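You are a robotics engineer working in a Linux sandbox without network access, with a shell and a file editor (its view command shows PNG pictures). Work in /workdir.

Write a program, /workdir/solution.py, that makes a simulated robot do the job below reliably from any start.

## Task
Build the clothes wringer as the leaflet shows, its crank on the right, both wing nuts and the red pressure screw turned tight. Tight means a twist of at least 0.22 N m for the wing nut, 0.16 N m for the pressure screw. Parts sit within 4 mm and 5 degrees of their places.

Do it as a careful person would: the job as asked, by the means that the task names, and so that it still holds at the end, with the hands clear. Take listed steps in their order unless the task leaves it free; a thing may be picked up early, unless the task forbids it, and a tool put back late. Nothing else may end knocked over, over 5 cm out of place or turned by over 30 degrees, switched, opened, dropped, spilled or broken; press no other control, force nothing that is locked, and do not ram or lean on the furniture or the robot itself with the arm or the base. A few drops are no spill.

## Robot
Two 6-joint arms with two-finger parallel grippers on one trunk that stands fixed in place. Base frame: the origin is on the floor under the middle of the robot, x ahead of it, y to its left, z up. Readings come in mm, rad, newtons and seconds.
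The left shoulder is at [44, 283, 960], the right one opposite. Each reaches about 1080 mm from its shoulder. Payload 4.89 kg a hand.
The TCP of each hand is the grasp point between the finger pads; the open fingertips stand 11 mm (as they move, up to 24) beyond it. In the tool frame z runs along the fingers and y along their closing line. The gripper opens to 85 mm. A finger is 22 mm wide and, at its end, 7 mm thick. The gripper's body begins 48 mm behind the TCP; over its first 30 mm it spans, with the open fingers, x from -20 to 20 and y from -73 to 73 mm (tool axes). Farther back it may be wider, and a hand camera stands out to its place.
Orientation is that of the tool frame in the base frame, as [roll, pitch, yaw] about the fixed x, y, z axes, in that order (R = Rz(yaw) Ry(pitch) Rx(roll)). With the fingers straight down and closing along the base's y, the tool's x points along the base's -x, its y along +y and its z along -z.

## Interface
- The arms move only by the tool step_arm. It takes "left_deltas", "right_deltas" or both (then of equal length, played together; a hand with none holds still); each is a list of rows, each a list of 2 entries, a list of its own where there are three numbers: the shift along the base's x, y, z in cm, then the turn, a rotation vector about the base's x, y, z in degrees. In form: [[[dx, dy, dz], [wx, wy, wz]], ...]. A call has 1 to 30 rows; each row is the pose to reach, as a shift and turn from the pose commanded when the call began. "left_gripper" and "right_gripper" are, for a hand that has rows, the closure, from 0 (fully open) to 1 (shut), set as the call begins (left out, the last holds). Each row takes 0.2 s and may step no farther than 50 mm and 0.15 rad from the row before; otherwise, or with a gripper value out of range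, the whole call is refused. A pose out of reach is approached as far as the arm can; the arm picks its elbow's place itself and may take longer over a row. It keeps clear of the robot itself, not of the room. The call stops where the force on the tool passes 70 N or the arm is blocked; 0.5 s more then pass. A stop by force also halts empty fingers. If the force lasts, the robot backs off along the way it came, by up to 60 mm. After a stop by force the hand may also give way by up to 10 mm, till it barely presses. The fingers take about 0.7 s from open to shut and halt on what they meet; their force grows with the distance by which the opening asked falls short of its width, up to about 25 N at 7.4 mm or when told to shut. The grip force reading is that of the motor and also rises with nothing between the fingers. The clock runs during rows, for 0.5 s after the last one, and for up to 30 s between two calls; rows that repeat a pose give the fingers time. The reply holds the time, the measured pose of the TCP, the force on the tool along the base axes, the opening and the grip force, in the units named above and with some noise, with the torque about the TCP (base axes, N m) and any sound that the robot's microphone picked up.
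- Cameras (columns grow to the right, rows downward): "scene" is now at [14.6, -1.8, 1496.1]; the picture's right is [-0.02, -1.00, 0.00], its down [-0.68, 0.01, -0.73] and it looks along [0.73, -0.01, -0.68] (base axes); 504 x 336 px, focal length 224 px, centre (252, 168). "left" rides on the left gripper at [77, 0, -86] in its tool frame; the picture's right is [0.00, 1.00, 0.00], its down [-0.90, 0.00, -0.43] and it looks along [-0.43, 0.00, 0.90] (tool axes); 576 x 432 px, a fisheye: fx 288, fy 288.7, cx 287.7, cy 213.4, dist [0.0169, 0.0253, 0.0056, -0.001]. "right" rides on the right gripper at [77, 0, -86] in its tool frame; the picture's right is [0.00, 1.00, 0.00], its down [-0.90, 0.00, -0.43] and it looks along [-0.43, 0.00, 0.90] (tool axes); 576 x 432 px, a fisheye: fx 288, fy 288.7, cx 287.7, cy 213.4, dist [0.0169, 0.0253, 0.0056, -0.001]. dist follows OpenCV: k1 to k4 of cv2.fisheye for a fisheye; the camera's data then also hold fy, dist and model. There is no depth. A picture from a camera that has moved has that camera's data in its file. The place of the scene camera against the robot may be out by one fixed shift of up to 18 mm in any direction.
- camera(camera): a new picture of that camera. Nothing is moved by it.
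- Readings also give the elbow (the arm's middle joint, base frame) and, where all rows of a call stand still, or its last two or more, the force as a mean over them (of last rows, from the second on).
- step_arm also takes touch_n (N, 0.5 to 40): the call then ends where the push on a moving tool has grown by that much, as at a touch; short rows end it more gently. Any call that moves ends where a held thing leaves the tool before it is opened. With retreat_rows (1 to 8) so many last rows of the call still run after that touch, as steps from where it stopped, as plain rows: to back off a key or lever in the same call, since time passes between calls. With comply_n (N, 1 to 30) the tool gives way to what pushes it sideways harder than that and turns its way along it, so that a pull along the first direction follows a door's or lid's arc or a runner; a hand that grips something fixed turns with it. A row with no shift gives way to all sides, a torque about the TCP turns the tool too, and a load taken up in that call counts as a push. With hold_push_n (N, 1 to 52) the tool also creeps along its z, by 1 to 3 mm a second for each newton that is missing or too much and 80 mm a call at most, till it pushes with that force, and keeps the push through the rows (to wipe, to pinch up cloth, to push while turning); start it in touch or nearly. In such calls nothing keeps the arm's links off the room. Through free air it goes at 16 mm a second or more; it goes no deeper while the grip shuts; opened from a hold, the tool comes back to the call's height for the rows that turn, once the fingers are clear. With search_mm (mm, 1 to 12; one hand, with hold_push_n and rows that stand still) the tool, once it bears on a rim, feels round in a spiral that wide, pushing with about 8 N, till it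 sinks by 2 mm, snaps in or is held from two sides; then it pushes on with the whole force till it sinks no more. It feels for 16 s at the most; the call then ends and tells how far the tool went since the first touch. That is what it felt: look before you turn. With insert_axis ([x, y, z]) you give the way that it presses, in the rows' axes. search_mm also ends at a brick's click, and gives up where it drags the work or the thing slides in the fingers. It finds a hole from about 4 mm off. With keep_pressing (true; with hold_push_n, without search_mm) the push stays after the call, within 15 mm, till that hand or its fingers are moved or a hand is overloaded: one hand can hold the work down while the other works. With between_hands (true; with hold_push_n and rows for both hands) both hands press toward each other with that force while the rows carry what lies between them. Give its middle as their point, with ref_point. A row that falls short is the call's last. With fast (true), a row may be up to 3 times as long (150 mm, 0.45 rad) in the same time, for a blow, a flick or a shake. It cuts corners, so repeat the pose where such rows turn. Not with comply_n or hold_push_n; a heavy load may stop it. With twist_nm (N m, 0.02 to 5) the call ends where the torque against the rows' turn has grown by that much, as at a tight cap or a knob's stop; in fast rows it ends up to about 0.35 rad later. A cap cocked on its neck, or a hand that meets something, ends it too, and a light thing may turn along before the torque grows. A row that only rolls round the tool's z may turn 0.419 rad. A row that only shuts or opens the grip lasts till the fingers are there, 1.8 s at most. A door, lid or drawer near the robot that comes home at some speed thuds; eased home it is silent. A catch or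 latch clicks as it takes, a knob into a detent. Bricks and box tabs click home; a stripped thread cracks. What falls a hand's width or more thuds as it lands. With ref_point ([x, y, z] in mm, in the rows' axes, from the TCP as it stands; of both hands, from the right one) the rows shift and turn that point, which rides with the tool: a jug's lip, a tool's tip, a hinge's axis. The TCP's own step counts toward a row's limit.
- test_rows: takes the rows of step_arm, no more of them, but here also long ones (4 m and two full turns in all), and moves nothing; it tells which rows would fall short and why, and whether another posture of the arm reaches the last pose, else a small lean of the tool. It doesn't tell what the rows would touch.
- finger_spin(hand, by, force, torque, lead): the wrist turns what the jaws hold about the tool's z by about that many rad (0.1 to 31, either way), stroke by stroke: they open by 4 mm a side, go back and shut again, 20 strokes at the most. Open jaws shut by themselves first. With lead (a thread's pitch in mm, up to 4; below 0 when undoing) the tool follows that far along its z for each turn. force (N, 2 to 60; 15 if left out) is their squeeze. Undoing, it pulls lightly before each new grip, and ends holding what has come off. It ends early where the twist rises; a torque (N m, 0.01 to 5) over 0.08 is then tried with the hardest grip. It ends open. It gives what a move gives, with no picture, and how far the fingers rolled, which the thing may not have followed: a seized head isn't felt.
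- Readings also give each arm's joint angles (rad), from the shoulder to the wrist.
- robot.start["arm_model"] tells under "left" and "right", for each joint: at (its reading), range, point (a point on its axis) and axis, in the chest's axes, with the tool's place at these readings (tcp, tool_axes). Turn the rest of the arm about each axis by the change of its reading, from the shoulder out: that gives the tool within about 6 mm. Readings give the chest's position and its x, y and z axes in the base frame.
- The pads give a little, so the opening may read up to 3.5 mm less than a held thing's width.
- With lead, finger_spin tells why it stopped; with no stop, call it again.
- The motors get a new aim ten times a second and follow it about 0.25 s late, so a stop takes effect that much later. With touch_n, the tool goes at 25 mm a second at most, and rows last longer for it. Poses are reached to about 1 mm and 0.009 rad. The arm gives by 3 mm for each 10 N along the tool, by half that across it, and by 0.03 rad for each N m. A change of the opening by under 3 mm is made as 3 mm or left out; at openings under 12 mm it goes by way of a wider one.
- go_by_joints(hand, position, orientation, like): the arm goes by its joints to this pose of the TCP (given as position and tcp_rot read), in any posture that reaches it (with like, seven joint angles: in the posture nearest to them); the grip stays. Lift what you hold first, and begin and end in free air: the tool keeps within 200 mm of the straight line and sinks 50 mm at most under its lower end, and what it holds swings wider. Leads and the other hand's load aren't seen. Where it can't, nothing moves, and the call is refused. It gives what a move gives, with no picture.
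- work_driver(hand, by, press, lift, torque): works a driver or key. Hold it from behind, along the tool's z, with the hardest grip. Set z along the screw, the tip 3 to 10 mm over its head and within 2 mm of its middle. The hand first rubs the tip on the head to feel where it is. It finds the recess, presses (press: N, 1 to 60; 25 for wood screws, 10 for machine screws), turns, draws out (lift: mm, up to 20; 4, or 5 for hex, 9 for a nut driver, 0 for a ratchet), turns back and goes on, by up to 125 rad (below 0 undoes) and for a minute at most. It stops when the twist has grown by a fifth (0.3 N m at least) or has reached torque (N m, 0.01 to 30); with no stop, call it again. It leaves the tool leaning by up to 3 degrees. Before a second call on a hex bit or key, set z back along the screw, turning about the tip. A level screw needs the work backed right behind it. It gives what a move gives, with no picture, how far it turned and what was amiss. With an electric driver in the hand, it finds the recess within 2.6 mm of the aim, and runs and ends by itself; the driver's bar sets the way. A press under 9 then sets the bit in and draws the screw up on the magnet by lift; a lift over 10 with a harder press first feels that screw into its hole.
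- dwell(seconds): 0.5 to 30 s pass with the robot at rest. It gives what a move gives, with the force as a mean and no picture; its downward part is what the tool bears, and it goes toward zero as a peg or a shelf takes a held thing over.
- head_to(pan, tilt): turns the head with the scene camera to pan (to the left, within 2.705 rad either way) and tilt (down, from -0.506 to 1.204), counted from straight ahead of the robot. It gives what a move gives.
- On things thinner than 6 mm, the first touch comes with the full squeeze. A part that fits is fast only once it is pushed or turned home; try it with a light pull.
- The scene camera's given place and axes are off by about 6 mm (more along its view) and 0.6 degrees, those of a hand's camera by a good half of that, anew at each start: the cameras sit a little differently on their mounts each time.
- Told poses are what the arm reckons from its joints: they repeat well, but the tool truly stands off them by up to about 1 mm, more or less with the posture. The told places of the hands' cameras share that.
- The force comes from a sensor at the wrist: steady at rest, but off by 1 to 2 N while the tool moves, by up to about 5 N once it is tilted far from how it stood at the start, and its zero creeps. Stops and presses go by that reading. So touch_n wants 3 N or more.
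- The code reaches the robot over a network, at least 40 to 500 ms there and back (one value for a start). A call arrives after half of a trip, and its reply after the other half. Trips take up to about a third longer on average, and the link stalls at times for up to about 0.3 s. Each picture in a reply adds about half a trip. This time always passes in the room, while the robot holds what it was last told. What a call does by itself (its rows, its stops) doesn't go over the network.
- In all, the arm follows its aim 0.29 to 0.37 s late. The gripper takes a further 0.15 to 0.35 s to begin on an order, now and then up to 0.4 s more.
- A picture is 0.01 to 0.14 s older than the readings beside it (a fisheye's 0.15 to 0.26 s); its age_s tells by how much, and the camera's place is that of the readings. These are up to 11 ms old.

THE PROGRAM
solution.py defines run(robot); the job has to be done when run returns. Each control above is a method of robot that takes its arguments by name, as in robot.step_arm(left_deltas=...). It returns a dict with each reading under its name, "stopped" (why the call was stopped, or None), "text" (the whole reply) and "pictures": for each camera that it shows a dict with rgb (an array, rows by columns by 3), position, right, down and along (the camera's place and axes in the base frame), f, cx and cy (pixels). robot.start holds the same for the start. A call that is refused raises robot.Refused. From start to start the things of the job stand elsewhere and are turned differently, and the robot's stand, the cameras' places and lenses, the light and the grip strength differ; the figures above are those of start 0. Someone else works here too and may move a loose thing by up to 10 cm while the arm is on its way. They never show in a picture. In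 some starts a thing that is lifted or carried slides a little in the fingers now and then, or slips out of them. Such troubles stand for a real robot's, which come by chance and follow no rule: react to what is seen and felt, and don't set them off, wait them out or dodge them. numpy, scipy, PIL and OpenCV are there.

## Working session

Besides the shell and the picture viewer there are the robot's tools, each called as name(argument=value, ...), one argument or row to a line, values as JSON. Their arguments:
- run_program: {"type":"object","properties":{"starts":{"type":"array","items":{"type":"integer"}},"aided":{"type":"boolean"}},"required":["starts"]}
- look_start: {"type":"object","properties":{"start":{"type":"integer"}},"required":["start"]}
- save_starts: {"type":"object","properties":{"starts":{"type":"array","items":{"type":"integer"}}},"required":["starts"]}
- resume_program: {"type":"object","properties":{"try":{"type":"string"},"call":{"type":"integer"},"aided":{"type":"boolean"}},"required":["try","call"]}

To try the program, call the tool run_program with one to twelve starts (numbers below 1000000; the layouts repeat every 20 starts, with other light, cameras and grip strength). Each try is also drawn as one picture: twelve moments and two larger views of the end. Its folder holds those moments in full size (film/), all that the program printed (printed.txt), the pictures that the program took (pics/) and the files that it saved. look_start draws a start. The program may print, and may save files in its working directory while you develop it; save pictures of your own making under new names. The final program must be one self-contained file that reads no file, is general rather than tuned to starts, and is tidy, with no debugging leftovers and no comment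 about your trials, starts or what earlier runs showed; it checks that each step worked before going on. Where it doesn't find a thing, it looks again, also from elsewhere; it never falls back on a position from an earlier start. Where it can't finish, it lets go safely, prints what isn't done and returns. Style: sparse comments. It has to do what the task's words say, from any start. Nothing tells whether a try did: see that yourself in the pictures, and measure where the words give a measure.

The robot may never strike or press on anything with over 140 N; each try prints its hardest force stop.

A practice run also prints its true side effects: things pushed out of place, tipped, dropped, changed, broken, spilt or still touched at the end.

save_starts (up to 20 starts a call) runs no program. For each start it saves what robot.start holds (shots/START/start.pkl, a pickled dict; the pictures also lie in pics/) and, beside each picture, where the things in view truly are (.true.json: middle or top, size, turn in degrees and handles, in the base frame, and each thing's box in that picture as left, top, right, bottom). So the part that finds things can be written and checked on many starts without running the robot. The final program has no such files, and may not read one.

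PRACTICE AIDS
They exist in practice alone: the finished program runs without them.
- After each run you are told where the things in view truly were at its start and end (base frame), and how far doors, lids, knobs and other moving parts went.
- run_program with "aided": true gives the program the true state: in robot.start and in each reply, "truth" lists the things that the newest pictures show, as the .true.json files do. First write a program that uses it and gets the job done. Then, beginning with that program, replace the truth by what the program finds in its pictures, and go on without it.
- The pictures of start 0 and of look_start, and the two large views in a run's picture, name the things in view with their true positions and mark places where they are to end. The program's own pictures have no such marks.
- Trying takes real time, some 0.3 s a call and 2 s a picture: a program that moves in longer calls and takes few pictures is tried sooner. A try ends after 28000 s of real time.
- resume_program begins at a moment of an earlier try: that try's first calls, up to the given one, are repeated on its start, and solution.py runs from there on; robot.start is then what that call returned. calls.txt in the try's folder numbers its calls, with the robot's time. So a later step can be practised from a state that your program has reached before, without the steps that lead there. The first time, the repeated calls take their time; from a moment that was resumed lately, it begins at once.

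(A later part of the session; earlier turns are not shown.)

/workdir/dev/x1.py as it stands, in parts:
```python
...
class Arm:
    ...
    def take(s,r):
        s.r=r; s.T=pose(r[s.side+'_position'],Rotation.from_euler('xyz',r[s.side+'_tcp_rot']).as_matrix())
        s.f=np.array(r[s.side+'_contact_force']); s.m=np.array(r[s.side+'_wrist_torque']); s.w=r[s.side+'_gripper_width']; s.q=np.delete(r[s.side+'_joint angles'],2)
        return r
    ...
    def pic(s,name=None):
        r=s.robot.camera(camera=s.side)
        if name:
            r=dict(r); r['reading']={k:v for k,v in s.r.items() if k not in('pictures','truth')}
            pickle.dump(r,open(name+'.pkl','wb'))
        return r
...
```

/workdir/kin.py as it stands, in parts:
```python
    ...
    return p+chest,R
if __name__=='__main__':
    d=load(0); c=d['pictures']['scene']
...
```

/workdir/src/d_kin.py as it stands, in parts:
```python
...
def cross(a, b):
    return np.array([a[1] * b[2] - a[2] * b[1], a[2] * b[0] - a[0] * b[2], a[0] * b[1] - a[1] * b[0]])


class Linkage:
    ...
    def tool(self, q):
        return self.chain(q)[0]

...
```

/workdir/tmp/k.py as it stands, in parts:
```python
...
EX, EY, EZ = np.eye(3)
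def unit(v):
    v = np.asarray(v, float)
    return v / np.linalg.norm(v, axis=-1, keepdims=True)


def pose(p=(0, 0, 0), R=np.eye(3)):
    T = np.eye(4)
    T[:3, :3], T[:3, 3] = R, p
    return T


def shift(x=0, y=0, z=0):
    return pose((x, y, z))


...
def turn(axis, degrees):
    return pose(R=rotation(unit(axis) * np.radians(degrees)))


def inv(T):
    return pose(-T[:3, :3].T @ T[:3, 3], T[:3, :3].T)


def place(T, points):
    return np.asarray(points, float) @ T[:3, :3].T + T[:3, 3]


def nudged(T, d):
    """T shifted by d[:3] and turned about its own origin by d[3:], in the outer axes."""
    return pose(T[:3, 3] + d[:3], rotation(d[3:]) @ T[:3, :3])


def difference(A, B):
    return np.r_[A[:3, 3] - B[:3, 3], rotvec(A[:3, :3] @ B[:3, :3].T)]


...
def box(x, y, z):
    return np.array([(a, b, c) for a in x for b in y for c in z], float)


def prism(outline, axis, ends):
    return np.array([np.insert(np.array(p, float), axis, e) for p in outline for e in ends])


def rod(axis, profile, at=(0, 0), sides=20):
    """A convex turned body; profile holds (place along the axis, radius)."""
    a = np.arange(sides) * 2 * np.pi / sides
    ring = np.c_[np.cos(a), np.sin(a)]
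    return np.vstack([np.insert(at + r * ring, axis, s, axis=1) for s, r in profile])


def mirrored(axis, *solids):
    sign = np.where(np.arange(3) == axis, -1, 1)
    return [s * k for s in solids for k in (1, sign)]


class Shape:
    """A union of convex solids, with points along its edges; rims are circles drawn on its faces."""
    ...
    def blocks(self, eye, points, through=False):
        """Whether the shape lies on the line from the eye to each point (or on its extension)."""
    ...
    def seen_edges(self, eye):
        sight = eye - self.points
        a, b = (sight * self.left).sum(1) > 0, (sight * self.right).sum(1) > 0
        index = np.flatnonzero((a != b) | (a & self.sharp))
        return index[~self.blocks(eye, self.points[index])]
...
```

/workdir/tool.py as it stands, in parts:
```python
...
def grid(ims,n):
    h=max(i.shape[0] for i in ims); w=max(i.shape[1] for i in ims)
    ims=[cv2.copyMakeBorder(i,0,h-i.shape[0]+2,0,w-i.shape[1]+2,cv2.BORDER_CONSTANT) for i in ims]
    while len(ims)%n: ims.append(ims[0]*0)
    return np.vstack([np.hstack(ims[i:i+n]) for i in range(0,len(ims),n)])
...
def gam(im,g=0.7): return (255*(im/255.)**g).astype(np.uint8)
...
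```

View /workdir/tmp/a.png

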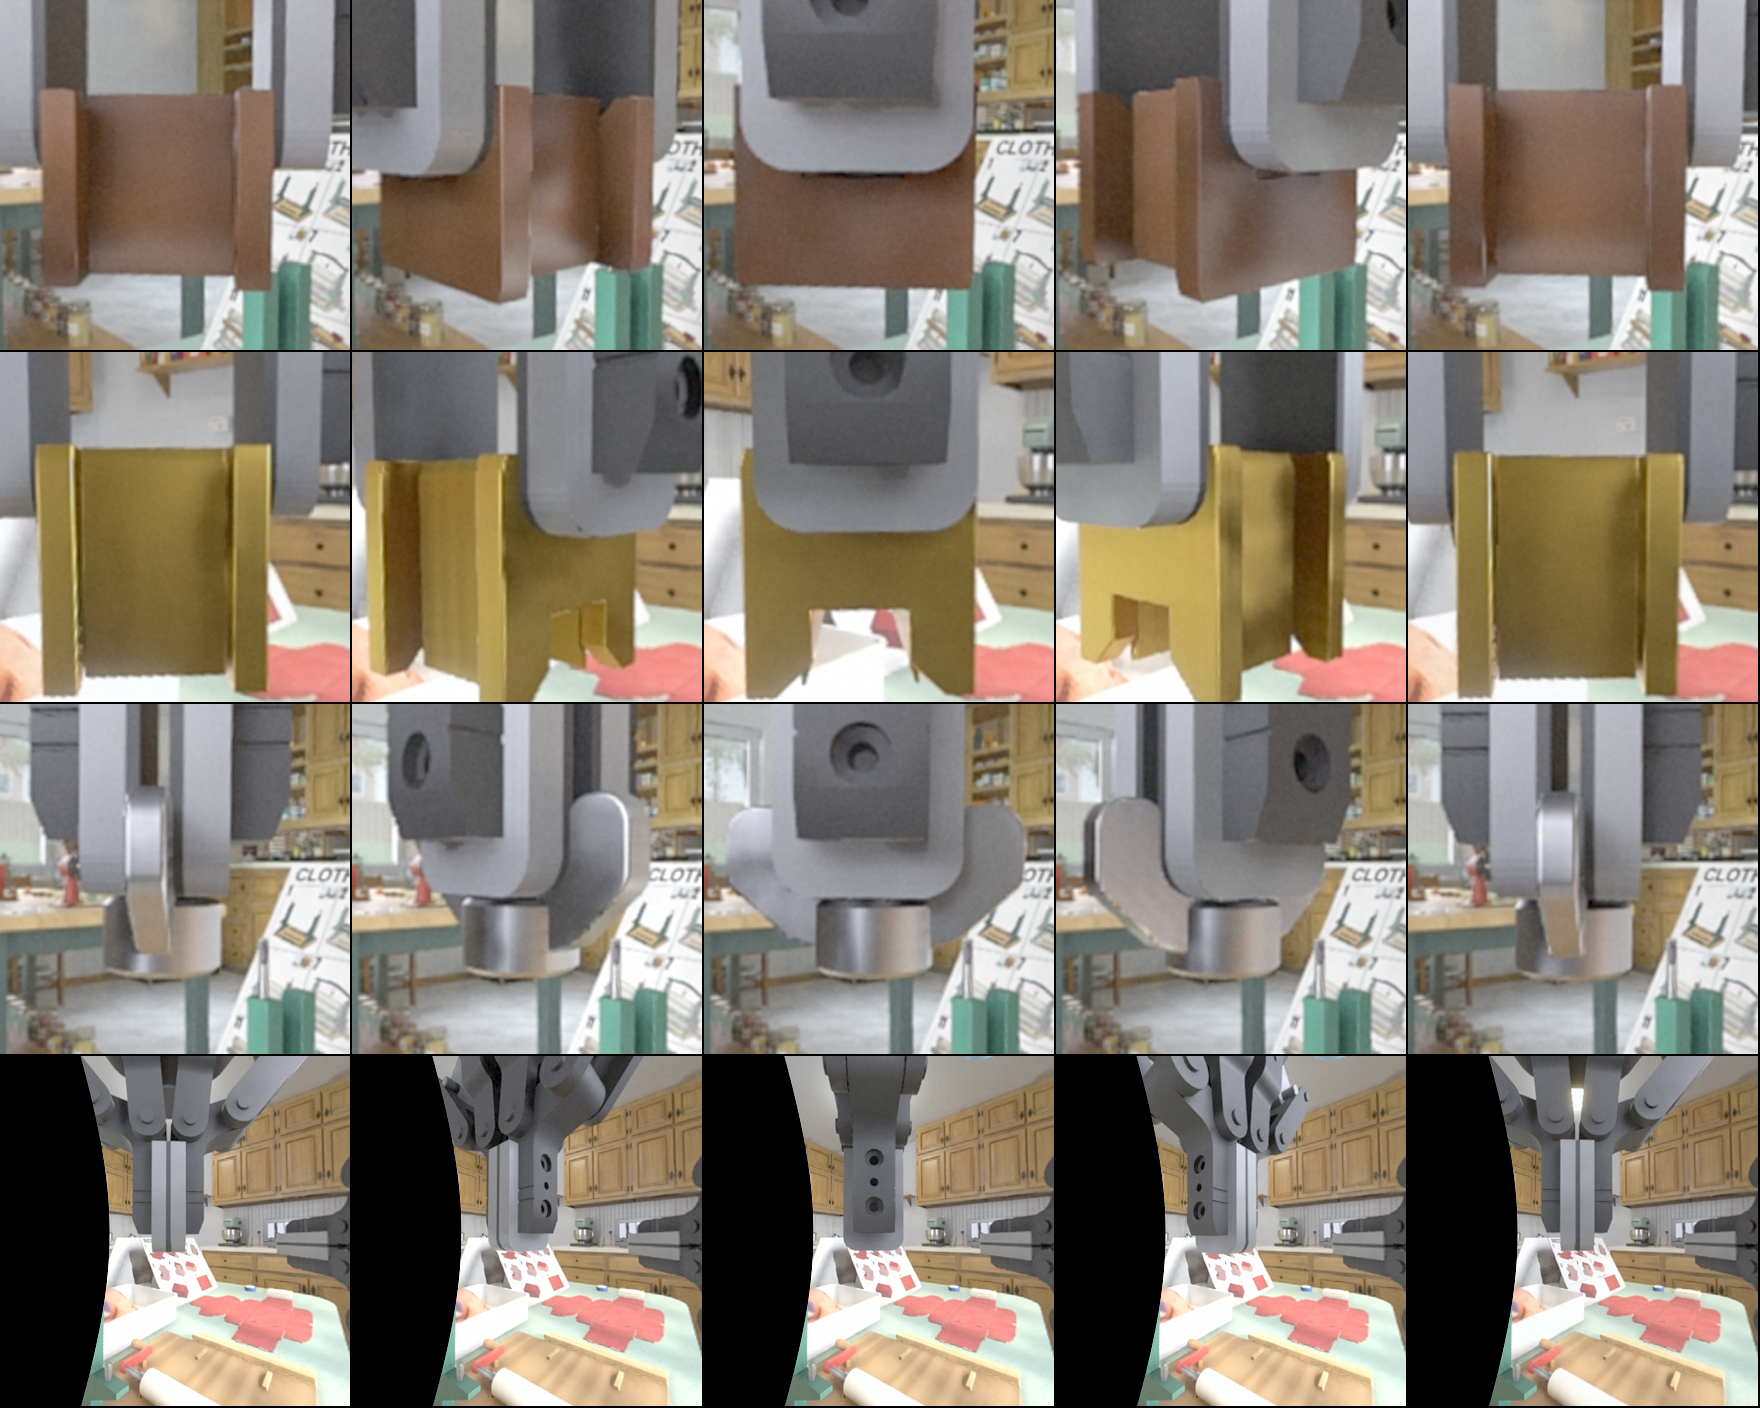

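```bash
cd /workdir
cat > src/c_vision.py <<'E'
# ---------------------------------------------------------------- pictures and model fitting


class View:
    """One picture. play is how far its camera may stand off the told place (mm, rad)."""

    def __init__(self, picture, name, mount=np.eye(4), blockers=(), play=(0.25, 0.0006)):
        axes = np.c_[picture["right"], picture["down"], picture["along"]]
        self.told = pose(picture["position"], Rotation.from_matrix(axes).as_matrix())
        self.T = self.told @ mount
        self.name, self.blockers, self.play = name, list(blockers), play
        self.focal = np.array([picture["f"], picture.get("fy", picture["f"])])
        self.centre = np.array([picture["cx"], picture["cy"]]) - PIXEL_ORIGIN
        self.lens = picture.get("dist")
        self.rgb = np.ascontiguousarray(picture["rgb"], np.uint8)
        self.size = np.array(self.rgb.shape[1::-1])
        self._tensor = None

    @property
    def eye(self):
        return self.T[:3, 3]

    def bent(self, angle):
        k, a2 = self.lens, angle * angle
        return 1 + a2 * (k[0] + a2 * (k[1] + a2 * (k[2] + a2 * k[3])))

    def project(self, points):
        p = (points - self.eye) @ self.T[:3, :3]
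        if self.lens is None:
            scale = 1 / np.maximum(p[..., 2], 1)
        else:
            r = np.hypot(p[..., 0], p[..., 1]) + 1e-9
            angle = np.minimum(np.arctan2(r, p[..., 2]), 1.5)
            scale = angle * self.bent(angle) / r
        return p[..., :2] * scale[..., None] * self.focal + self.centre

    def rays(self, pixels):
        xy = (np.asarray(pixels, float) - self.centre) / self.focal
        z = np.ones(xy.shape[:-1] + (1,))
        if self.lens is not None:
            angle = r = np.linalg.norm(xy, axis=-1, keepdims=True) + 1e-9
            for _ in range(8):
                angle = r / self.bent(angle)
            xy, z = xy * np.sin(angle) / r, np.cos(angle)
        return unit(np.concatenate([xy, z], -1) @ self.T[:3, :3].T)

    def on_level(self, pixels, z):
        rays = self.rays(pixels)
        return self.eye + rays * (z - self.eye[2]) / np.minimum(rays[..., 2:], -1e-3)

    def inside(self, pixels, margin=4):
        framed = np.all((pixels > margin) & (pixels < self.size - 1 - margin), -1)
        return framed & (np.linalg.norm(pixels - self.centre, axis=-1) < 0.56 * self.size[0])

    def open_to(self, points, others=()):
        """Which points are in the picture and not hidden by the hands or by the other bodies."""
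        free = self.inside(self.project(points))
        for shape, T in self.blockers + list(others):
            if free.any():
                back = inv(T)
                free[free] = ~shape.blocks(place(back, self.eye), place(back, points[free]))
        return free

    @property
    def tensor(self):
        """Colour structure tensor at twice the resolution, relative to the brightness."""
        if self._tensor is None:
            image = cv2.resize(self.rgb.astype(np.float32), None, fx=2, fy=2, interpolation=cv2.INTER_CUBIC)
            image = cv2.GaussianBlur(image, (0, 0), 1.1)
            light = 0.4 * cv2.blur(image.mean(2), (9, 9))[..., None] + 50
            gx, gy = (cv2.Sobel(image, -1, *k, scale=25) / light for k in ((1, 0), (0, 1)))
            self._tensor = np.dstack([(gx * gx).mean(2), (gx * gy).mean(2), (gy * gy).mean(2)])
        return self._tensor

    def edge_strength(self, pixels, normals):
        xx, xy, yy = np.moveaxis(sample(self.tensor, 2 * pixels + 0.5), -1, 0)
        across = xx * normals[..., 0] ** 2 + 2 * xy * normals[..., 0] * normals[..., 1] + yy * normals[..., 1] ** 2
        return np.sqrt(np.maximum(across - 1.5 * (xx + yy - across), 0))

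    def edges_of(self, shape, T, others=()):
        """The visible edge points of a body: their index, place, pixel and normal in the picture."""
        index = shape.seen_edges(place(inv(T), self.eye))
        points = place(T, shape.points[index])
        free = self.open_to(points, others)
        index, points = index[free], points[free]
        pixels = self.project(points)
        run = self.project(points + 0.5 * shape.tangents[index] @ T[:3, :3].T) - pixels
        length = np.linalg.norm(run, axis=1)
        keep = length > 0.3 * 0.5 * self.focal[0] / np.linalg.norm(points - self.eye, axis=1)
        normals = run[keep, ::-1] * (1, -1) / length[keep, None]
        return index[keep], points[keep], pixels[keep], normals


PIXEL_ORIGIN = 0.0


def sample(image, pixels):
    flat = pixels.reshape(-1, 2).astype(np.float32)
    padded = np.pad(flat, ((0, -len(flat) % 256 + 256), (0, 0))).reshape(-1, 256, 2)
    values = cv2.remap(image, padded, None, cv2.INTER_LINEAR, borderMode=cv2.BORDER_REPLICATE)
    return values.reshape(len(padded) * 256, -1)[:len(flat)].reshape(pixels.shape[:-1] + image.shape[2:])


def find_edges(view, pixels, normals, reach):
    """For each point, the offset along its normal to the likeliest edge, and that edge's weight."""
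    steps = np.arange(-reach - 0.5, reach + 0.6, 0.5)
    g = view.edge_strength(pixels[:, None] + steps[:, None] * normals[:, None], normals[:, None])
    before, here, after = g[:, :-2], g[:, 1:-1], g[:, 2:]
    merit = (here >= before) * (here > after) * here / (here + 12) * np.exp(-(steps[1:-1] / reach) ** 2)
    best = (np.arange(len(g)), merit.argmax(1))
    a, b, c = before[best], here[best], after[best]
    offsets = steps[1:-1][best[1]] + 0.25 * (a - c) / np.minimum(a - 2 * b + c, -1e-6)
    found = merit[best] > 0
    return np.where(found, offsets, 0), found * b * b / (b * b + 25)


class Body:
    """A shape being fitted. spread: how far it may lie from T (three shifts, three turns) in the given axes."""

    def __init__(self, shape, T, spread=(8, 8, 8, 0.2, 0.2, 0.2), axes=np.eye(3)):
        self.shape, self.T, self.prior = shape, T, T
        self.stiffness = np.kron(np.eye(2), axes[:3, :3]).T / np.array(spread, float)[:, None]
        self.support, self.count, self.doubt = 0.0, 0.0, np.full(6, np.inf)


def fit(bodies, views, others=(), reaches=(5, 3, 2, 1.5), mounts=False):
    """Moves the bodies, and within their play the cameras, until the model's edges lie on the pictures' edges."""
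    names = sorted({v.name for v in views}) if mounts else []
    count = 6 * (len(bodies) + len(views) + len(names))
    block = lambda k: slice(6 * k, 6 * k + 6)
    start = [v.T for v in views]
    x = np.zeros(count)
    lead = 6 * len(bodies)
    stiff = 1 / np.repeat([v.play for v in views] + [(3, 0.006)] * len(names), 3, axis=1).ravel()
    for reach in np.repeat(reaches, 2):
        rows, misses, weights, owners = [], [], [], []
        for j, view in enumerate(views):
            for i, body in enumerate(bodies):
                around = [(b.shape, b.T) for b in bodies if b is not body] + list(others)
                index, points, pixels, normals = view.edges_of(body.shape, body.T, around)
                if not len(index):
                    continue
                offsets, weight = find_edges(view, pixels, normals, reach)
                g = np.stack([((view.project(points + 0.1 * e) - pixels) * normals).sum(1) for e in np.eye(3)], 1) / 0.1
                J = np.zeros((len(index), count))
                J[:, block(i)] = np.c_[g, np.cross(points - body.T[:3, 3], g)]
                R = view.T[:3, :3]
                J[:, block(len(bodies) + j)] = -np.c_[g @ R, np.cross(points - view.eye, g) @ R]
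                if mounts:
                    J[:, block(len(bodies) + len(views) + names.index(view.name))] = J[:, block(len(bodies) + j)]
                share = body.shape.shares[index]
                rows.append(J)
                misses.append(offsets)
                weights.append(weight * share)
                owners.append(np.c_[np.full(len(index), i), share])
        if not rows:
            break
        J, miss, weight, owner = np.vstack(rows), np.concatenate(misses), np.concatenate(weights), np.vstack(owners)
        H0, pull = np.zeros((count, count)), np.zeros(count)
        H0[lead:, lead:], pull[lead:] = np.diag(stiff ** 2), -stiff ** 2 * x[lead:]
        for i, body in enumerate(bodies):
            H0[block(i), block(i)] = body.stiffness.T @ body.stiffness
            pull[block(i)] = H0[block(i), block(i)] @ difference(body.prior, body.T)
        d = np.zeros(count)
        for scale in (reach, reach / 2, reach / 3, reach / 3):
            w = weight / (1 + ((miss - J @ d) / scale) ** 2) ** 2
            H = (J.T * w) @ J + H0
            d = np.linalg.solve(H, J.T @ (w * miss) + pull)
        x += d
        doubt = np.sqrt(np.diag(np.linalg.inv(H)))
        for i, body in enumerate(bodies):
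            mine = owner[:, 0] == i
            body.T, body.doubt, body.count = nudged(body.T, d[block(i)]), doubt[block(i)], owner[mine, 1].sum()
            body.support = (weight * np.exp(-((miss - J @ d) / 0.9) ** 2))[mine].sum() / max(body.count, 1)
        for j, view in enumerate(views):
            own = x[block(len(bodies) + j)]
            if mounts:
                own = own + x[block(len(bodies) + len(views) + names.index(view.name))]
            view.T = start[j] @ nudged(np.eye(4), own)
    return {name: nudged(np.eye(4), x[block(len(bodies) + len(views) + k)]) for k, name in enumerate(names)}
E
cat > dev/shapes.py <<'E'
from k import *
DIM=dict(
frame=dict(bx=65,by=128,bz=20,yi=100,yo=116,foot=55,fz=24,sz=50,px=19.5,slot=7.5,s0=68,top=178,ch=2,kx=-66,kz=94,k1=88,k0=66,pegx=-40,pegr=3.5,pegz=112,sx=13.5,sr=3,stz=212,r0=31,r1=36,ry=60,rz=24),
wood=dict(xo=12.5,xi=8.5,y=13,w=7,h=22,g=5.2,gz=10,cz=17,cy=10),
brass=dict(xo=12.5,xi=8.5,y=13,w=7,h=28,g=5.2,gz=9.5,cz=5,cy=10),
nut=dict(r=7,h=9,t=2,x0=6.5,z0=2.5,x1=18.5,z1=11,x2=19,z2=16,x3=17,z3=20,x4=13.5,z4=20.7,x5=10.5,z5=18.5,x6=5.5,z6=9),
screw=dict(r=4.5,l=35,br=9,bz=35,bt=53,hx=25,hy=6,h0=39,h1=51),
roller=dict(r=19,l=82,ch=2.5,cr=7,cl=95,ar=4.5,al=126),
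crank=dict(al=130,x0=130,x1=139,aw=8,a0=-8,a1=70,hy=62,h0=139,h1=185,hr=10),
spring=dict(w=7,e0=120,e1=128,ew=12,t=3,fx=98,mx=50,mz=12.5,cz=17,lt=3,cl=8,cw=7.5,c0=15,c1=24),
bar=dict(x=128,y=24,z=20,hx=108,hy=13.5,hr=3.75,ir=12,sr=5),
feed=dict(x=126,y0=-23,y1=23,z=9,ly=-13,lz=21,hx=108,hy=4,hr=4.5),
pan=dict(x=99,y=29,z=15,c=5,bx=96,by=26),
)
class D:
    def __init__(s,d): s.__dict__.update(d)
def frame(d):
    post=[prism([(-d.foot,d.bz),(d.foot,d.bz),(d.foot,d.fz),(d.px,d.sz),(-d.px,d.sz),(-d.foot,d.fz)],1,(d.yi,d.yo)),
      box((-d.px,d.px),(d.yi,d.yo),(d.sz,d.s0)),
      *mirrored(0,prism([(d.slot,d.s0),(d.px,d.s0),(d.px,d.top),(d.slot+d.ch,d.top),(d.slot,d.top-2*d.ch)],1,(d.yi,d.yo))),
      prism([(-d.px,d.k0),(-d.px,d.kz),(d.kx,d.kz),(d.kx,d.k1)],1,(d.yi,d.yo)),
      rod(2,[(d.kz,d.pegr),(d.pegz-2,d.pegr),(d.pegz,d.pegr-1.5)],(d.pegx,(d.yi+d.yo)/2),12)]
    y=(d.yi+d.yo)/2
    return Shape([box((-d.bx,d.bx),(-d.by,d.by),(0,d.bz)),*mirrored(1,*post),*mirrored(0,box((d.r0,d.r1),(-d.ry,d.ry),(d.bz,d.rz))),
      *[rod(2,[(d.top,d.sr),(d.stz-2,d.sr),(d.stz,d.sr-1)],(-s*d.sx,s*y),12) for s in (1,-1)]],4)
def wood(d):
    return Shape([box((-d.xi,d.xi),(-d.w,d.w),(0,d.gz)),*mirrored(1,box((-d.xi,d.xi),(d.g,d.w),(d.gz,d.h))),
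      *mirrored(0,box((d.xi,d.xo),(-d.y,d.y),(0,d.gz)),*mirrored(1,prism([(d.g,d.gz),(d.y,d.gz),(d.y,d.h),(d.cy,d.h),(d.g,d.cz)],0,(d.xi,d.xo))))],1.5)
def brass(d):
    return Shape([box((-d.xi,d.xi),(-d.w,d.w),(d.gz,d.h)),*mirrored(1,box((-d.xi,d.xi),(d.g,d.w),(0,d.gz))),
      *mirrored(0,box((d.xi,d.xo),(-d.y,d.y),(d.gz,d.h)),*mirrored(1,prism([(d.g,d.gz),(d.y,d.gz),(d.y,0),(d.cy,0),(d.g,d.cz)],0,(d.xi,d.xo))))],1.5)
def nut(d):
    w=[(getattr(d,f'x{i}'),getattr(d,f'z{i}')) for i in range(7)]+[(5.5,d.z0)]
    return Shape([rod(2,[(0,d.r),(d.h,d.r)],sides=16),*mirrored(0,prism(w,1,(-d.t,d.t)))],1.5,[(0,0,0,3.2,-1),(0,0,d.h,3.2,1)])
def screw(d):
    return Shape([rod(2,[(0,d.r-1),(1.5,d.r),(d.bz,d.r)],sides=12),rod(2,[(d.bz,d.br),(d.bt,d.br)],sides=16),box((-d.hx,d.hx),(-d.hy,d.hy),(d.h0,d.h1))],2)
def rollers(d,al=None):
    return [rod(0,[(-d.l,d.r-d.ch),(d.ch-d.l,d.r),(d.l-d.ch,d.r),(d.l,d.r-d.ch)],sides=32),rod(0,[(-d.cl,d.cr),(d.cl,d.cr)],sides=16),rod(0,[(-d.al,d.ar),(al or d.al,d.ar)],sides=12)]
def roller(d): return Shape(rollers(d),4)
def crank(d):
    return Shape(rollers(D(DIM['roller']),d.x0)+[box((d.x0,d.x1),(-d.aw,d.aw),(-d.a1,-d.a0)),rod(0,[(d.x1,5.5),(d.h1-14,d.hr),(d.h1-4,d.hr-1),(d.h1,d.hr-4)],(0,-d.hy),16)],4)
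def spring(d):
    path=[(0,d.cz),(d.mx/2,d.cz-(d.cz-d.mz)/4),(d.mx,d.mz),(d.fx,0),(d.e0,0)]
    s=[prism([a,b,(b[0],b[1]+t),(a[0],a[1]+t)],1,(-d.w,d.w)) for a,b,t in zip(path,path[1:],(d.t+d.lt,d.t+d.lt,d.t,d.t))]
    return Shape(mirrored(0,*s,box((d.e0,d.e1),(-d.ew,d.ew),(0,d.t)))+[box((-d.cl,d.cl),(-d.cw,d.cw),(d.c0,d.c1))],3)
def bar(d):
    return Shape([box((-d.x,d.x),(-d.y,d.y),(0,d.z))],4,[(s*d.hx,s*d.hy,z,d.hr,u) for s in (1,-1) for z,u in ((0,-1),(d.z,1))]+[(0,0,d.z,d.ir,1),(0,0,d.z,d.sr,1)])
def feed(d):
    return Shape([box((-d.x,d.x),(d.y0,d.y1),(0,d.z)),box((-d.x,d.x),(d.y0,d.ly),(d.z,d.lz))],4,[(s*d.hx,d.hy,z,d.hr,u) for s in (1,-1) for z,u in ((0,-1),(d.z,1))])
def pan(d):
    o=lambda x,y,z:[(a*(x-d.c+d.c*np.cos(t)),b*(y-d.c+d.c*np.sin(t)),z) for a in (1,-1) for b in (1,-1) for t in np.radians([0,30,60,90])]
    return Shape([np.array(o(d.x,d.y,d.z)+o(d.bx,d.by,0))],4)
def make(n,**k): return globals()[n](D({**DIM[n],**k}))
E
cat > dev/dv.py <<'E'
import sys,pickle; sys.path[:0]=['/workdir/tmp','/workdir/dev','/workdir']
from k import *
import tool
np.set_printoptions(precision=2,suppress=True,linewidth=160)
def Z(d): return turn(EZ,d)
def Y(d): return turn(EY,d)
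def X(d): return turn(EX,d)
def cam(v):
    c=dict(position=v.eye,right=v.T[:3,0],down=v.T[:3,1],along=v.T[:3,2],f=v.focal[0],fy=v.focal[1],cx=v.centre[0],cy=v.centre[1],rgb=v.rgb)
    if v.lens is not None: c['dist']=v.lens
    return c
def overlay(v,items,px=400,others=(),pad=12,g=0.7,dots=True):
    """crop round the first item, with model edges"""
    uv=v.project(place(items[0][1],items[0][0].corners))
    lo=np.maximum(uv.min(0)-pad,0).astype(int); hi=np.minimum(uv.max(0)+pad,v.size).astype(int)
    if (hi-lo).min()<4: return np.zeros((10,10,3),np.uint8)
    s=px/(hi-lo).max()
    im=tool.gam(cv2.resize(v.rgb[lo[1]:hi[1],lo[0]:hi[0],::-1],None,fx=s,fy=s,interpolation=cv2.INTER_CUBIC),g)
    for sh,T in items if dots else []:
        i,P,uv,n=v.edges_of(sh,T,[o for o in list(items)+list(others) if o[1] is not T])
        for p in (uv-lo+0.5)*s-0.5: cv2.circle(im,tuple(np.round(p*16).astype(int)),14,(255,0,255),-1,cv2.LINE_AA,4)
    return im
E
cat > dev/gr.py <<'E'
from k import *
def tip(w): return np.sqrt(57.5**2-(w/2-5.7)**2)-33
def hand_shape(w,grow=1.0):
    a,t=w/2,tip(w)
    return Shape(mirrored(1,box((-11-grow,11+grow),(a-grow*0.5,a+7+grow),(t-38,t+grow)),
       prism([(a+6,t-6),(a+12,t-7),(a+16,t-36),(a+33,t-47),(a+33,t-58),(a+1,t-48),(a+1,t-38)],0,(-14,14)),
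       prism([(a,t-44),(a+8,t-37),(a+33,t-47),(70,-85),(62,-95),(6,-80)],0,(-21,21)))+[box((-38,38),(-42,42),(-140,-62))],50)
E
cat > dev/m1.py <<'E'
from dv import *; from shapes import *; from gr import *
def load(f,mount=None):
    r=pickle.load(open(f,'rb')); h=list(r['pictures'])[0]; q=r['reading']
    bl=[(hand_shape(q[k+'_gripper_width']),pose(q[k+'_position'],Rotation.from_euler('xyz',q[k+'_tcp_rot']).as_matrix())) for k in ('left','right')]
    v=View(r['pictures'][h],h,np.eye(4) if mount is None else mount[h],bl); v.hands=dict(zip(('left','right'),[b[1] for b in bl])); v.q=q
    return v
def tune(name,keys,sets,rounds=2,steps=(1.0,0.4),verbose=True):
    """sets: list of (T, views, others); coordinate ascent on edge score"""
    def score(**k):
        sh=make(name,**k); tot=0;n=0
        for T,views,others in sets:
            for v in views:
                i,P,uv,nn=v.edges_of(sh,T,others); g=v.edge_strength(uv,nn); w=sh.shares[i]; tot+=(w*g/(g+12)).sum(); n+=w.sum()
        return tot-0.2*n
    for st in steps:
        for k in keys:
            x=DIM[name][k]; xs=x+st*np.arange(-2,3); s=np.array([score(**{k:a}) for a in xs])
            j=s.argmax()
            if 0<j<4: DIM[name][k]=round(xs[j]+st*0.5*(s[j-1]-s[j+1])/(s[j-1]-2*s[j]+s[j+1]),2)
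            else: DIM[name][k]=round(xs[j],2)
    if verbose: print(name,{k:float(v) for k,v in DIM[name].items()})
if __name__=='__main__':
    import time
    D9='runs/005_start9/'
    vs=[load(D9+n+'.pkl') for n in 'f0 f1 f2 f3 f4 f5 f6 f7 g0 g1 g2 g3 l4 l5 r0 r1'.split()]
    b=Body(make('frame'),shift(789,12,749),(3,3,1,0.002,0.002,0.02)); M={'left':np.eye(4),'right':np.eye(4)}
    for it in range(4):
        for v in vs: v.T=v.told@M[v.name]
        t=time.time(); m=fit([b],vs,reaches=(8,5,3,2) if it==0 else (3,2,1.5),mounts=True); M={k:M[k]@m[k] for k in M}
        print(time.time()-t,difference(b.T,np.eye(4)),b.support,{k:difference(M[k],np.eye(4))*[1,1,1,57,57,57] for k in M})
        if it<3: tune('frame',list(DIM['frame']),[(b.T,vs,[])],steps=(1.0,) if it<2 else (0.4,)); b.shape=make('frame')
    for v in vs: print(difference(inv(M[v.name])@inv(v.told)@v.T,np.eye(4))*[1,1,1,57,57,57])
    pickle.dump((M,b.T,DIM),open('tmp/m1.pkl','wb'))
    cv2.imwrite('tmp/a.png',tool.grid([overlay(vs[i],[(b.shape,b.T)],600) for i in (0,5,7,2,9,11)],3))
E
cat src/a_geom.py src/c_vision.py src/d_kin.py > tmp/k.py; time python3 dev/m1.py
```

```text
3.030156135559082 [787.89  11.92 749.87  -0.    -0.    -0.  ] 0.4794436554952022 {'left': array([-3.98, -1.72, -0.02,  0.1 ,  0.35,  0.28]), 'right': array([ 2.91,  0.61, -0.59, -0.28, -0.1 , -0.45])}
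frame {'bx': 65.3, 'by': 127.4, 'bz': 19.9, 'yi': 100.7, 'yo': 115.96, 'foot': 56.2, 'fz': 24.83, 'sz': 49.6, 'px': 19.04, 'slot': 8.04, 's0': 67.59, 'top': 177.12, 'ch': 1.91, 'kx': -66.34, 'kz': 93.19, 'k1': 87.36, 'k0': 64.51, 'pegx': -42.0, 'pegr': 3.65, 'pegz': 111.78, 'sx': 14.47, 'sr': 2.68, 'stz': 211.63, 'r0': 30.87, 'r1': 37.07, 'ry': 62.0, 'rz': 23.76}
0.9096992015838623 [787.99  11.82 749.67  -0.     0.    -0.  ] 0.5551034692508531 {'left': array([-3.28, -1.8 , -0.  ,  0.12,  0.22,  0.2 ]), 'right': array([ 2.55,  1.1 , -0.88, -0.19, -0.04, -0.53])}
frame {'bx': 65.44, 'by': 127.38, 'bz': 19.65, 'yi': 101.0, 'yo': 116.14, 'foot': 56.22, 'fz': 25.37, 'sz': 49.72, 'px': 18.98, 'slot': 8.07, 's0': 67.77, 'top': 177.47, 'ch': 2.02, 'kx': -66.56, 'kz': 93.26, 'k1': 87.67, 'k0': 64.16, 'pegx': -42.45, 'pegr': 3.75, 'pegz': 111.71, 'sx': 14.6, 'sr': 2.47, 'stz': 209.63, 'r0': 30.88, 'r1': 37.26, 'ry': 64.0, 'rz': 23.52}
0.7938239574432373 [788.11  11.88 749.83  -0.     0.    -0.  ] 0.5649314334357014 {'left': array([-3.08, -1.34, -0.55,  0.16,  0.2 ,  0.19]), 'right': array([ 2.35,  1.15, -1.26, -0.21, -0.02, -0.49])}
frame {'bx': 65.7, 'by': 127.53, 'bz': 19.43, 'yi': 101.23, 'yo': 116.44, 'foot': 56.0, 'fz': 25.55, 'sz': 49.71, 'px': 19.05, 'slot': 8.17, 's0': 67.87, 'top': 177.59, 'ch': 2.16, 'kx': -66.52, 'kz': 93.52, 'k1': 87.83, 'k0': 64.05, 'pegx': -42.13, 'pegr': 3.91, 'pegz': 111.97, 'sx': 14.35, 'sr': 2.35, 'stz': 209.77, 'r0': 31.07, 'r1': 37.35, 'ry': 64.8, 'rz': 23.23}
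1.0246024131774902 [788.13  12.14 749.73  -0.     0.    -0.  ] 0.5757503261441911 {'left': array([-2.39, -1.22, -0.96,  0.18,  0.14,  0.13]), 'right': array([ 2.22,  1.17, -1.62, -0.21, -0.  , -0.47])}
[ 0.14 -0.22  0.19  0.01  0.02 -0.01]
[-0.11 -0.43 -0.01  0.03  0.01  0.01]
[-0.16 -0.57 -0.26  0.04 -0.01  0.03]
[-0.25 -0.01 -0.15 -0.   -0.03 -0.  ]
[-0.17  0.31  0.12 -0.01 -0.01 -0.02]
[ 0.2   0.09  0.41 -0.01  0.02 -0.01]
[-0.22  0.06 -0.04 -0.   -0.03  0.01]
[ 0.21  0.27  0.   -0.02  0.01  0.  ]
[ 0.1   0.2   0.16 -0.03 -0.01  0.02]
[ 0.22 -0.69 -0.13  0.06  0.02 -0.03]
[0.15 0.05 0.09 0.   0.03 0.  ]
[-0.12  0.08 -0.01 -0.01 -0.   -0.01]
[ 0.25  0.46 -0.23 -0.03  0.02 -0.  ]
[ 0.11  0.04 -0.04 -0.    0.   -0.01]
[-0.24  0.42 -0.2  -0.04 -0.02  0.  ]
[-0.11 -0.06  0.08  0.01 -0.01  0.  ]
real	1m2.812s
user	1m57.988s
sys	0m0.531s
```

View /workdir/tmp/a.png

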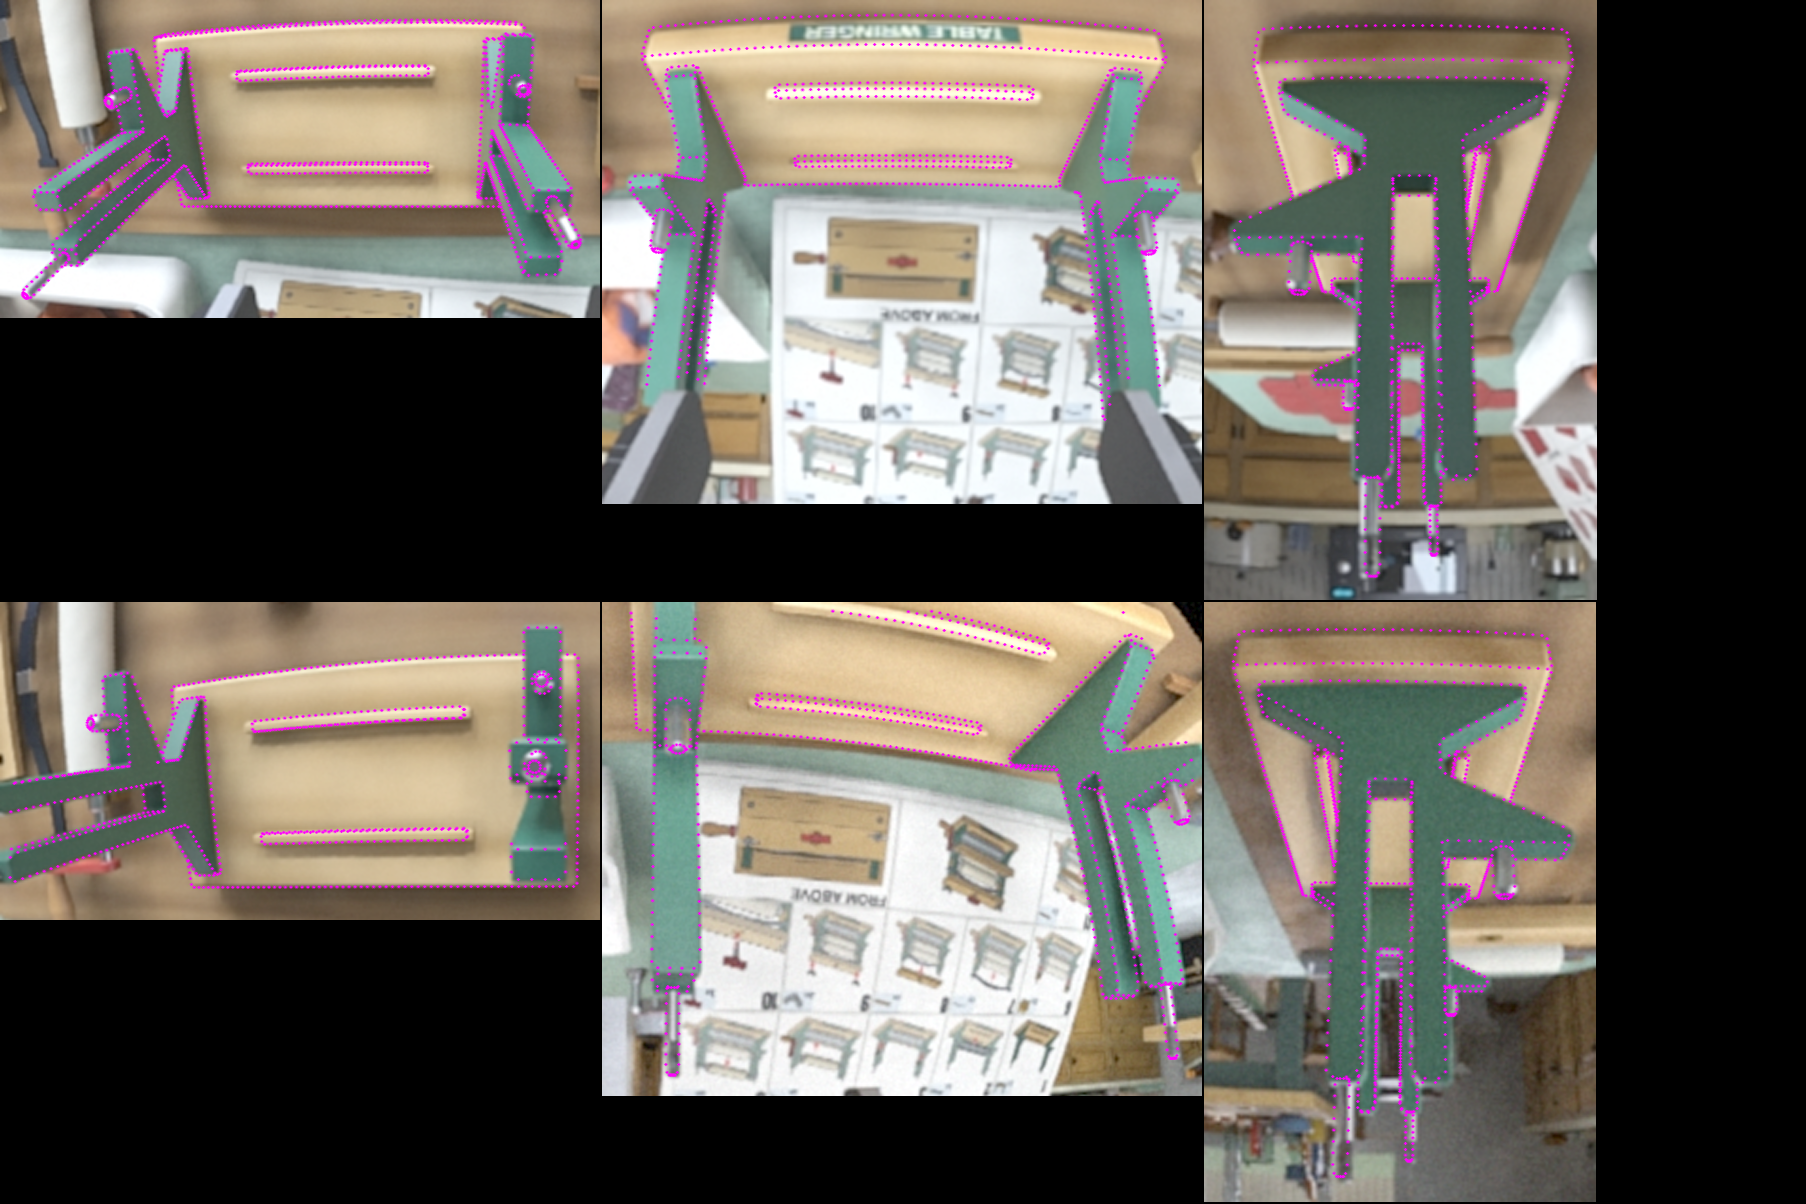

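```bash
cd /workdir; export OMP_NUM_THREADS=1 OPENBLAS_NUM_THREADS=1; cat > dev/m2.py <<'E'
from m1 import *
M,TF,_=pickle.load(open('tmp/m1.pkl','rb'))
D9='runs/005_start9/'; ims=[]
DIM['crank'].update(x0=128,x1=138,h0=138,h1=185)
def go(name,T,files,keys=None,spread=(4,4,1,0.02,0.02,0.05),n=2):
    vs=[load(D9+f+'.pkl',M) for f in files.split()]
    b=Body(make(name),T,spread)
    for it in range(4):
        for v in vs: v.T=v.told@M[v.name]
        fit([b],vs,reaches=(8,5,3,2) if it==0 else (3,2,1.5))
        if it<3: tune(name,keys or list(DIM[name]),[(b.T,vs,[])],steps=(1.0,) if it<2 else (0.4,),verbose=it==2); b.shape=make(name)
    print('  ',difference(b.T,T)*[1,1,1,57,57,57],b.support)
    for v in vs[:n]: ims.append(np.rot90(overlay(v,[(b.shape,b.T)],880),0))
go('pan',shift(785,361,749)@Z(5),'l0 l1 l2 l3')
go('roller',shift(704,286,771),'l2 l3 l0 l1 l4 l5')
go('bar',shift(703,223,756)@Z(3),'l4 l5 l2 l3')
go('crank',shift(703.5,-193,771)@X(-90),'r0 r1 r2 r3',spread=(4,4,1,0.1,0.02,0.05))
go('spring',shift(699,-263,749),'r2 r3 r0 r1 r4 r5')
go('feed',shift(643,-325,756)@Z(4),'r4 r5 r2 r3')
cv2.imwrite('tmp/a.png',np.vstack([cv2.copyMakeBorder(g,0,0,0,1800-g.shape[1],0) for g in [tool.grid(ims[i:i+2],2) for i in range(0,12,2)]]))
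E
time python3 dev/m2.py
```

```text
pan {'x': 98.5, 'y': 28.72, 'z': 14.72, 'c': 5.66, 'bx': 100.8, 'by': 26.24}
   [-0.51 -1.13 -2.15 -2.1  -0.13 -0.11] 0.6627815893569282
roller {'r': 19.29, 'l': 81.73, 'ch': 1.93, 'cr': 5.93, 'cl': 92.13, 'ar': 4.34, 'al': 128.84}
   [ 2.1   0.03 -1.41  0.54 -0.34 -0.11] 0.5879295512929088
bar {'x': 127.45, 'y': 23.93, 'z': 20.28, 'hx': 109.27, 'hy': 14.15, 'hr': 3.86, 'ir': 11.8, 'sr': 5.62}
   [-1.43  0.13 -1.23 -0.75 -0.12  0.15] 0.7656020431009452
crank {'al': 125.2, 'x0': 130.06, 'x1': 135.33, 'aw': 8.85, 'a0': -10.09, 'a1': 68.65, 'hy': 61.52, 'h0': 133.2, 'h1': 182.55, 'hr': 10.99}
   [ 1.01 -0.27 -0.24  1.14 -0.49  0.14] 0.621079806804803
spring {'w': 6.62, 'e0': 119.88, 'e1': 127.45, 'ew': 11.92, 't': 2.84, 'fx': 99.95, 'mx': 47.54, 'mz': 12.76, 'cz': 17.4, 'lt': 2.85, 'cl': 8.25, 'cw': 6.83, 'c0': 15.46, 'c1': 22.94}
   [-2.24 -0.21  0.17  0.48 -0.24  0.25] 0.6434550581265622
feed {'x': 124.92, 'y0': -23.17, 'y1': 22.07, 'z': 9.25, 'ly': -12.16, 'lz': 19.75, 'hx': 109.38, 'hy': 4.2, 'hr': 4.74}
   [-1.53  0.25 -0.34 -0.91 -0.16  0.03] 0.6824893654113747
real	0m34.516s
user	0m34.123s
sys	0m0.368s
```

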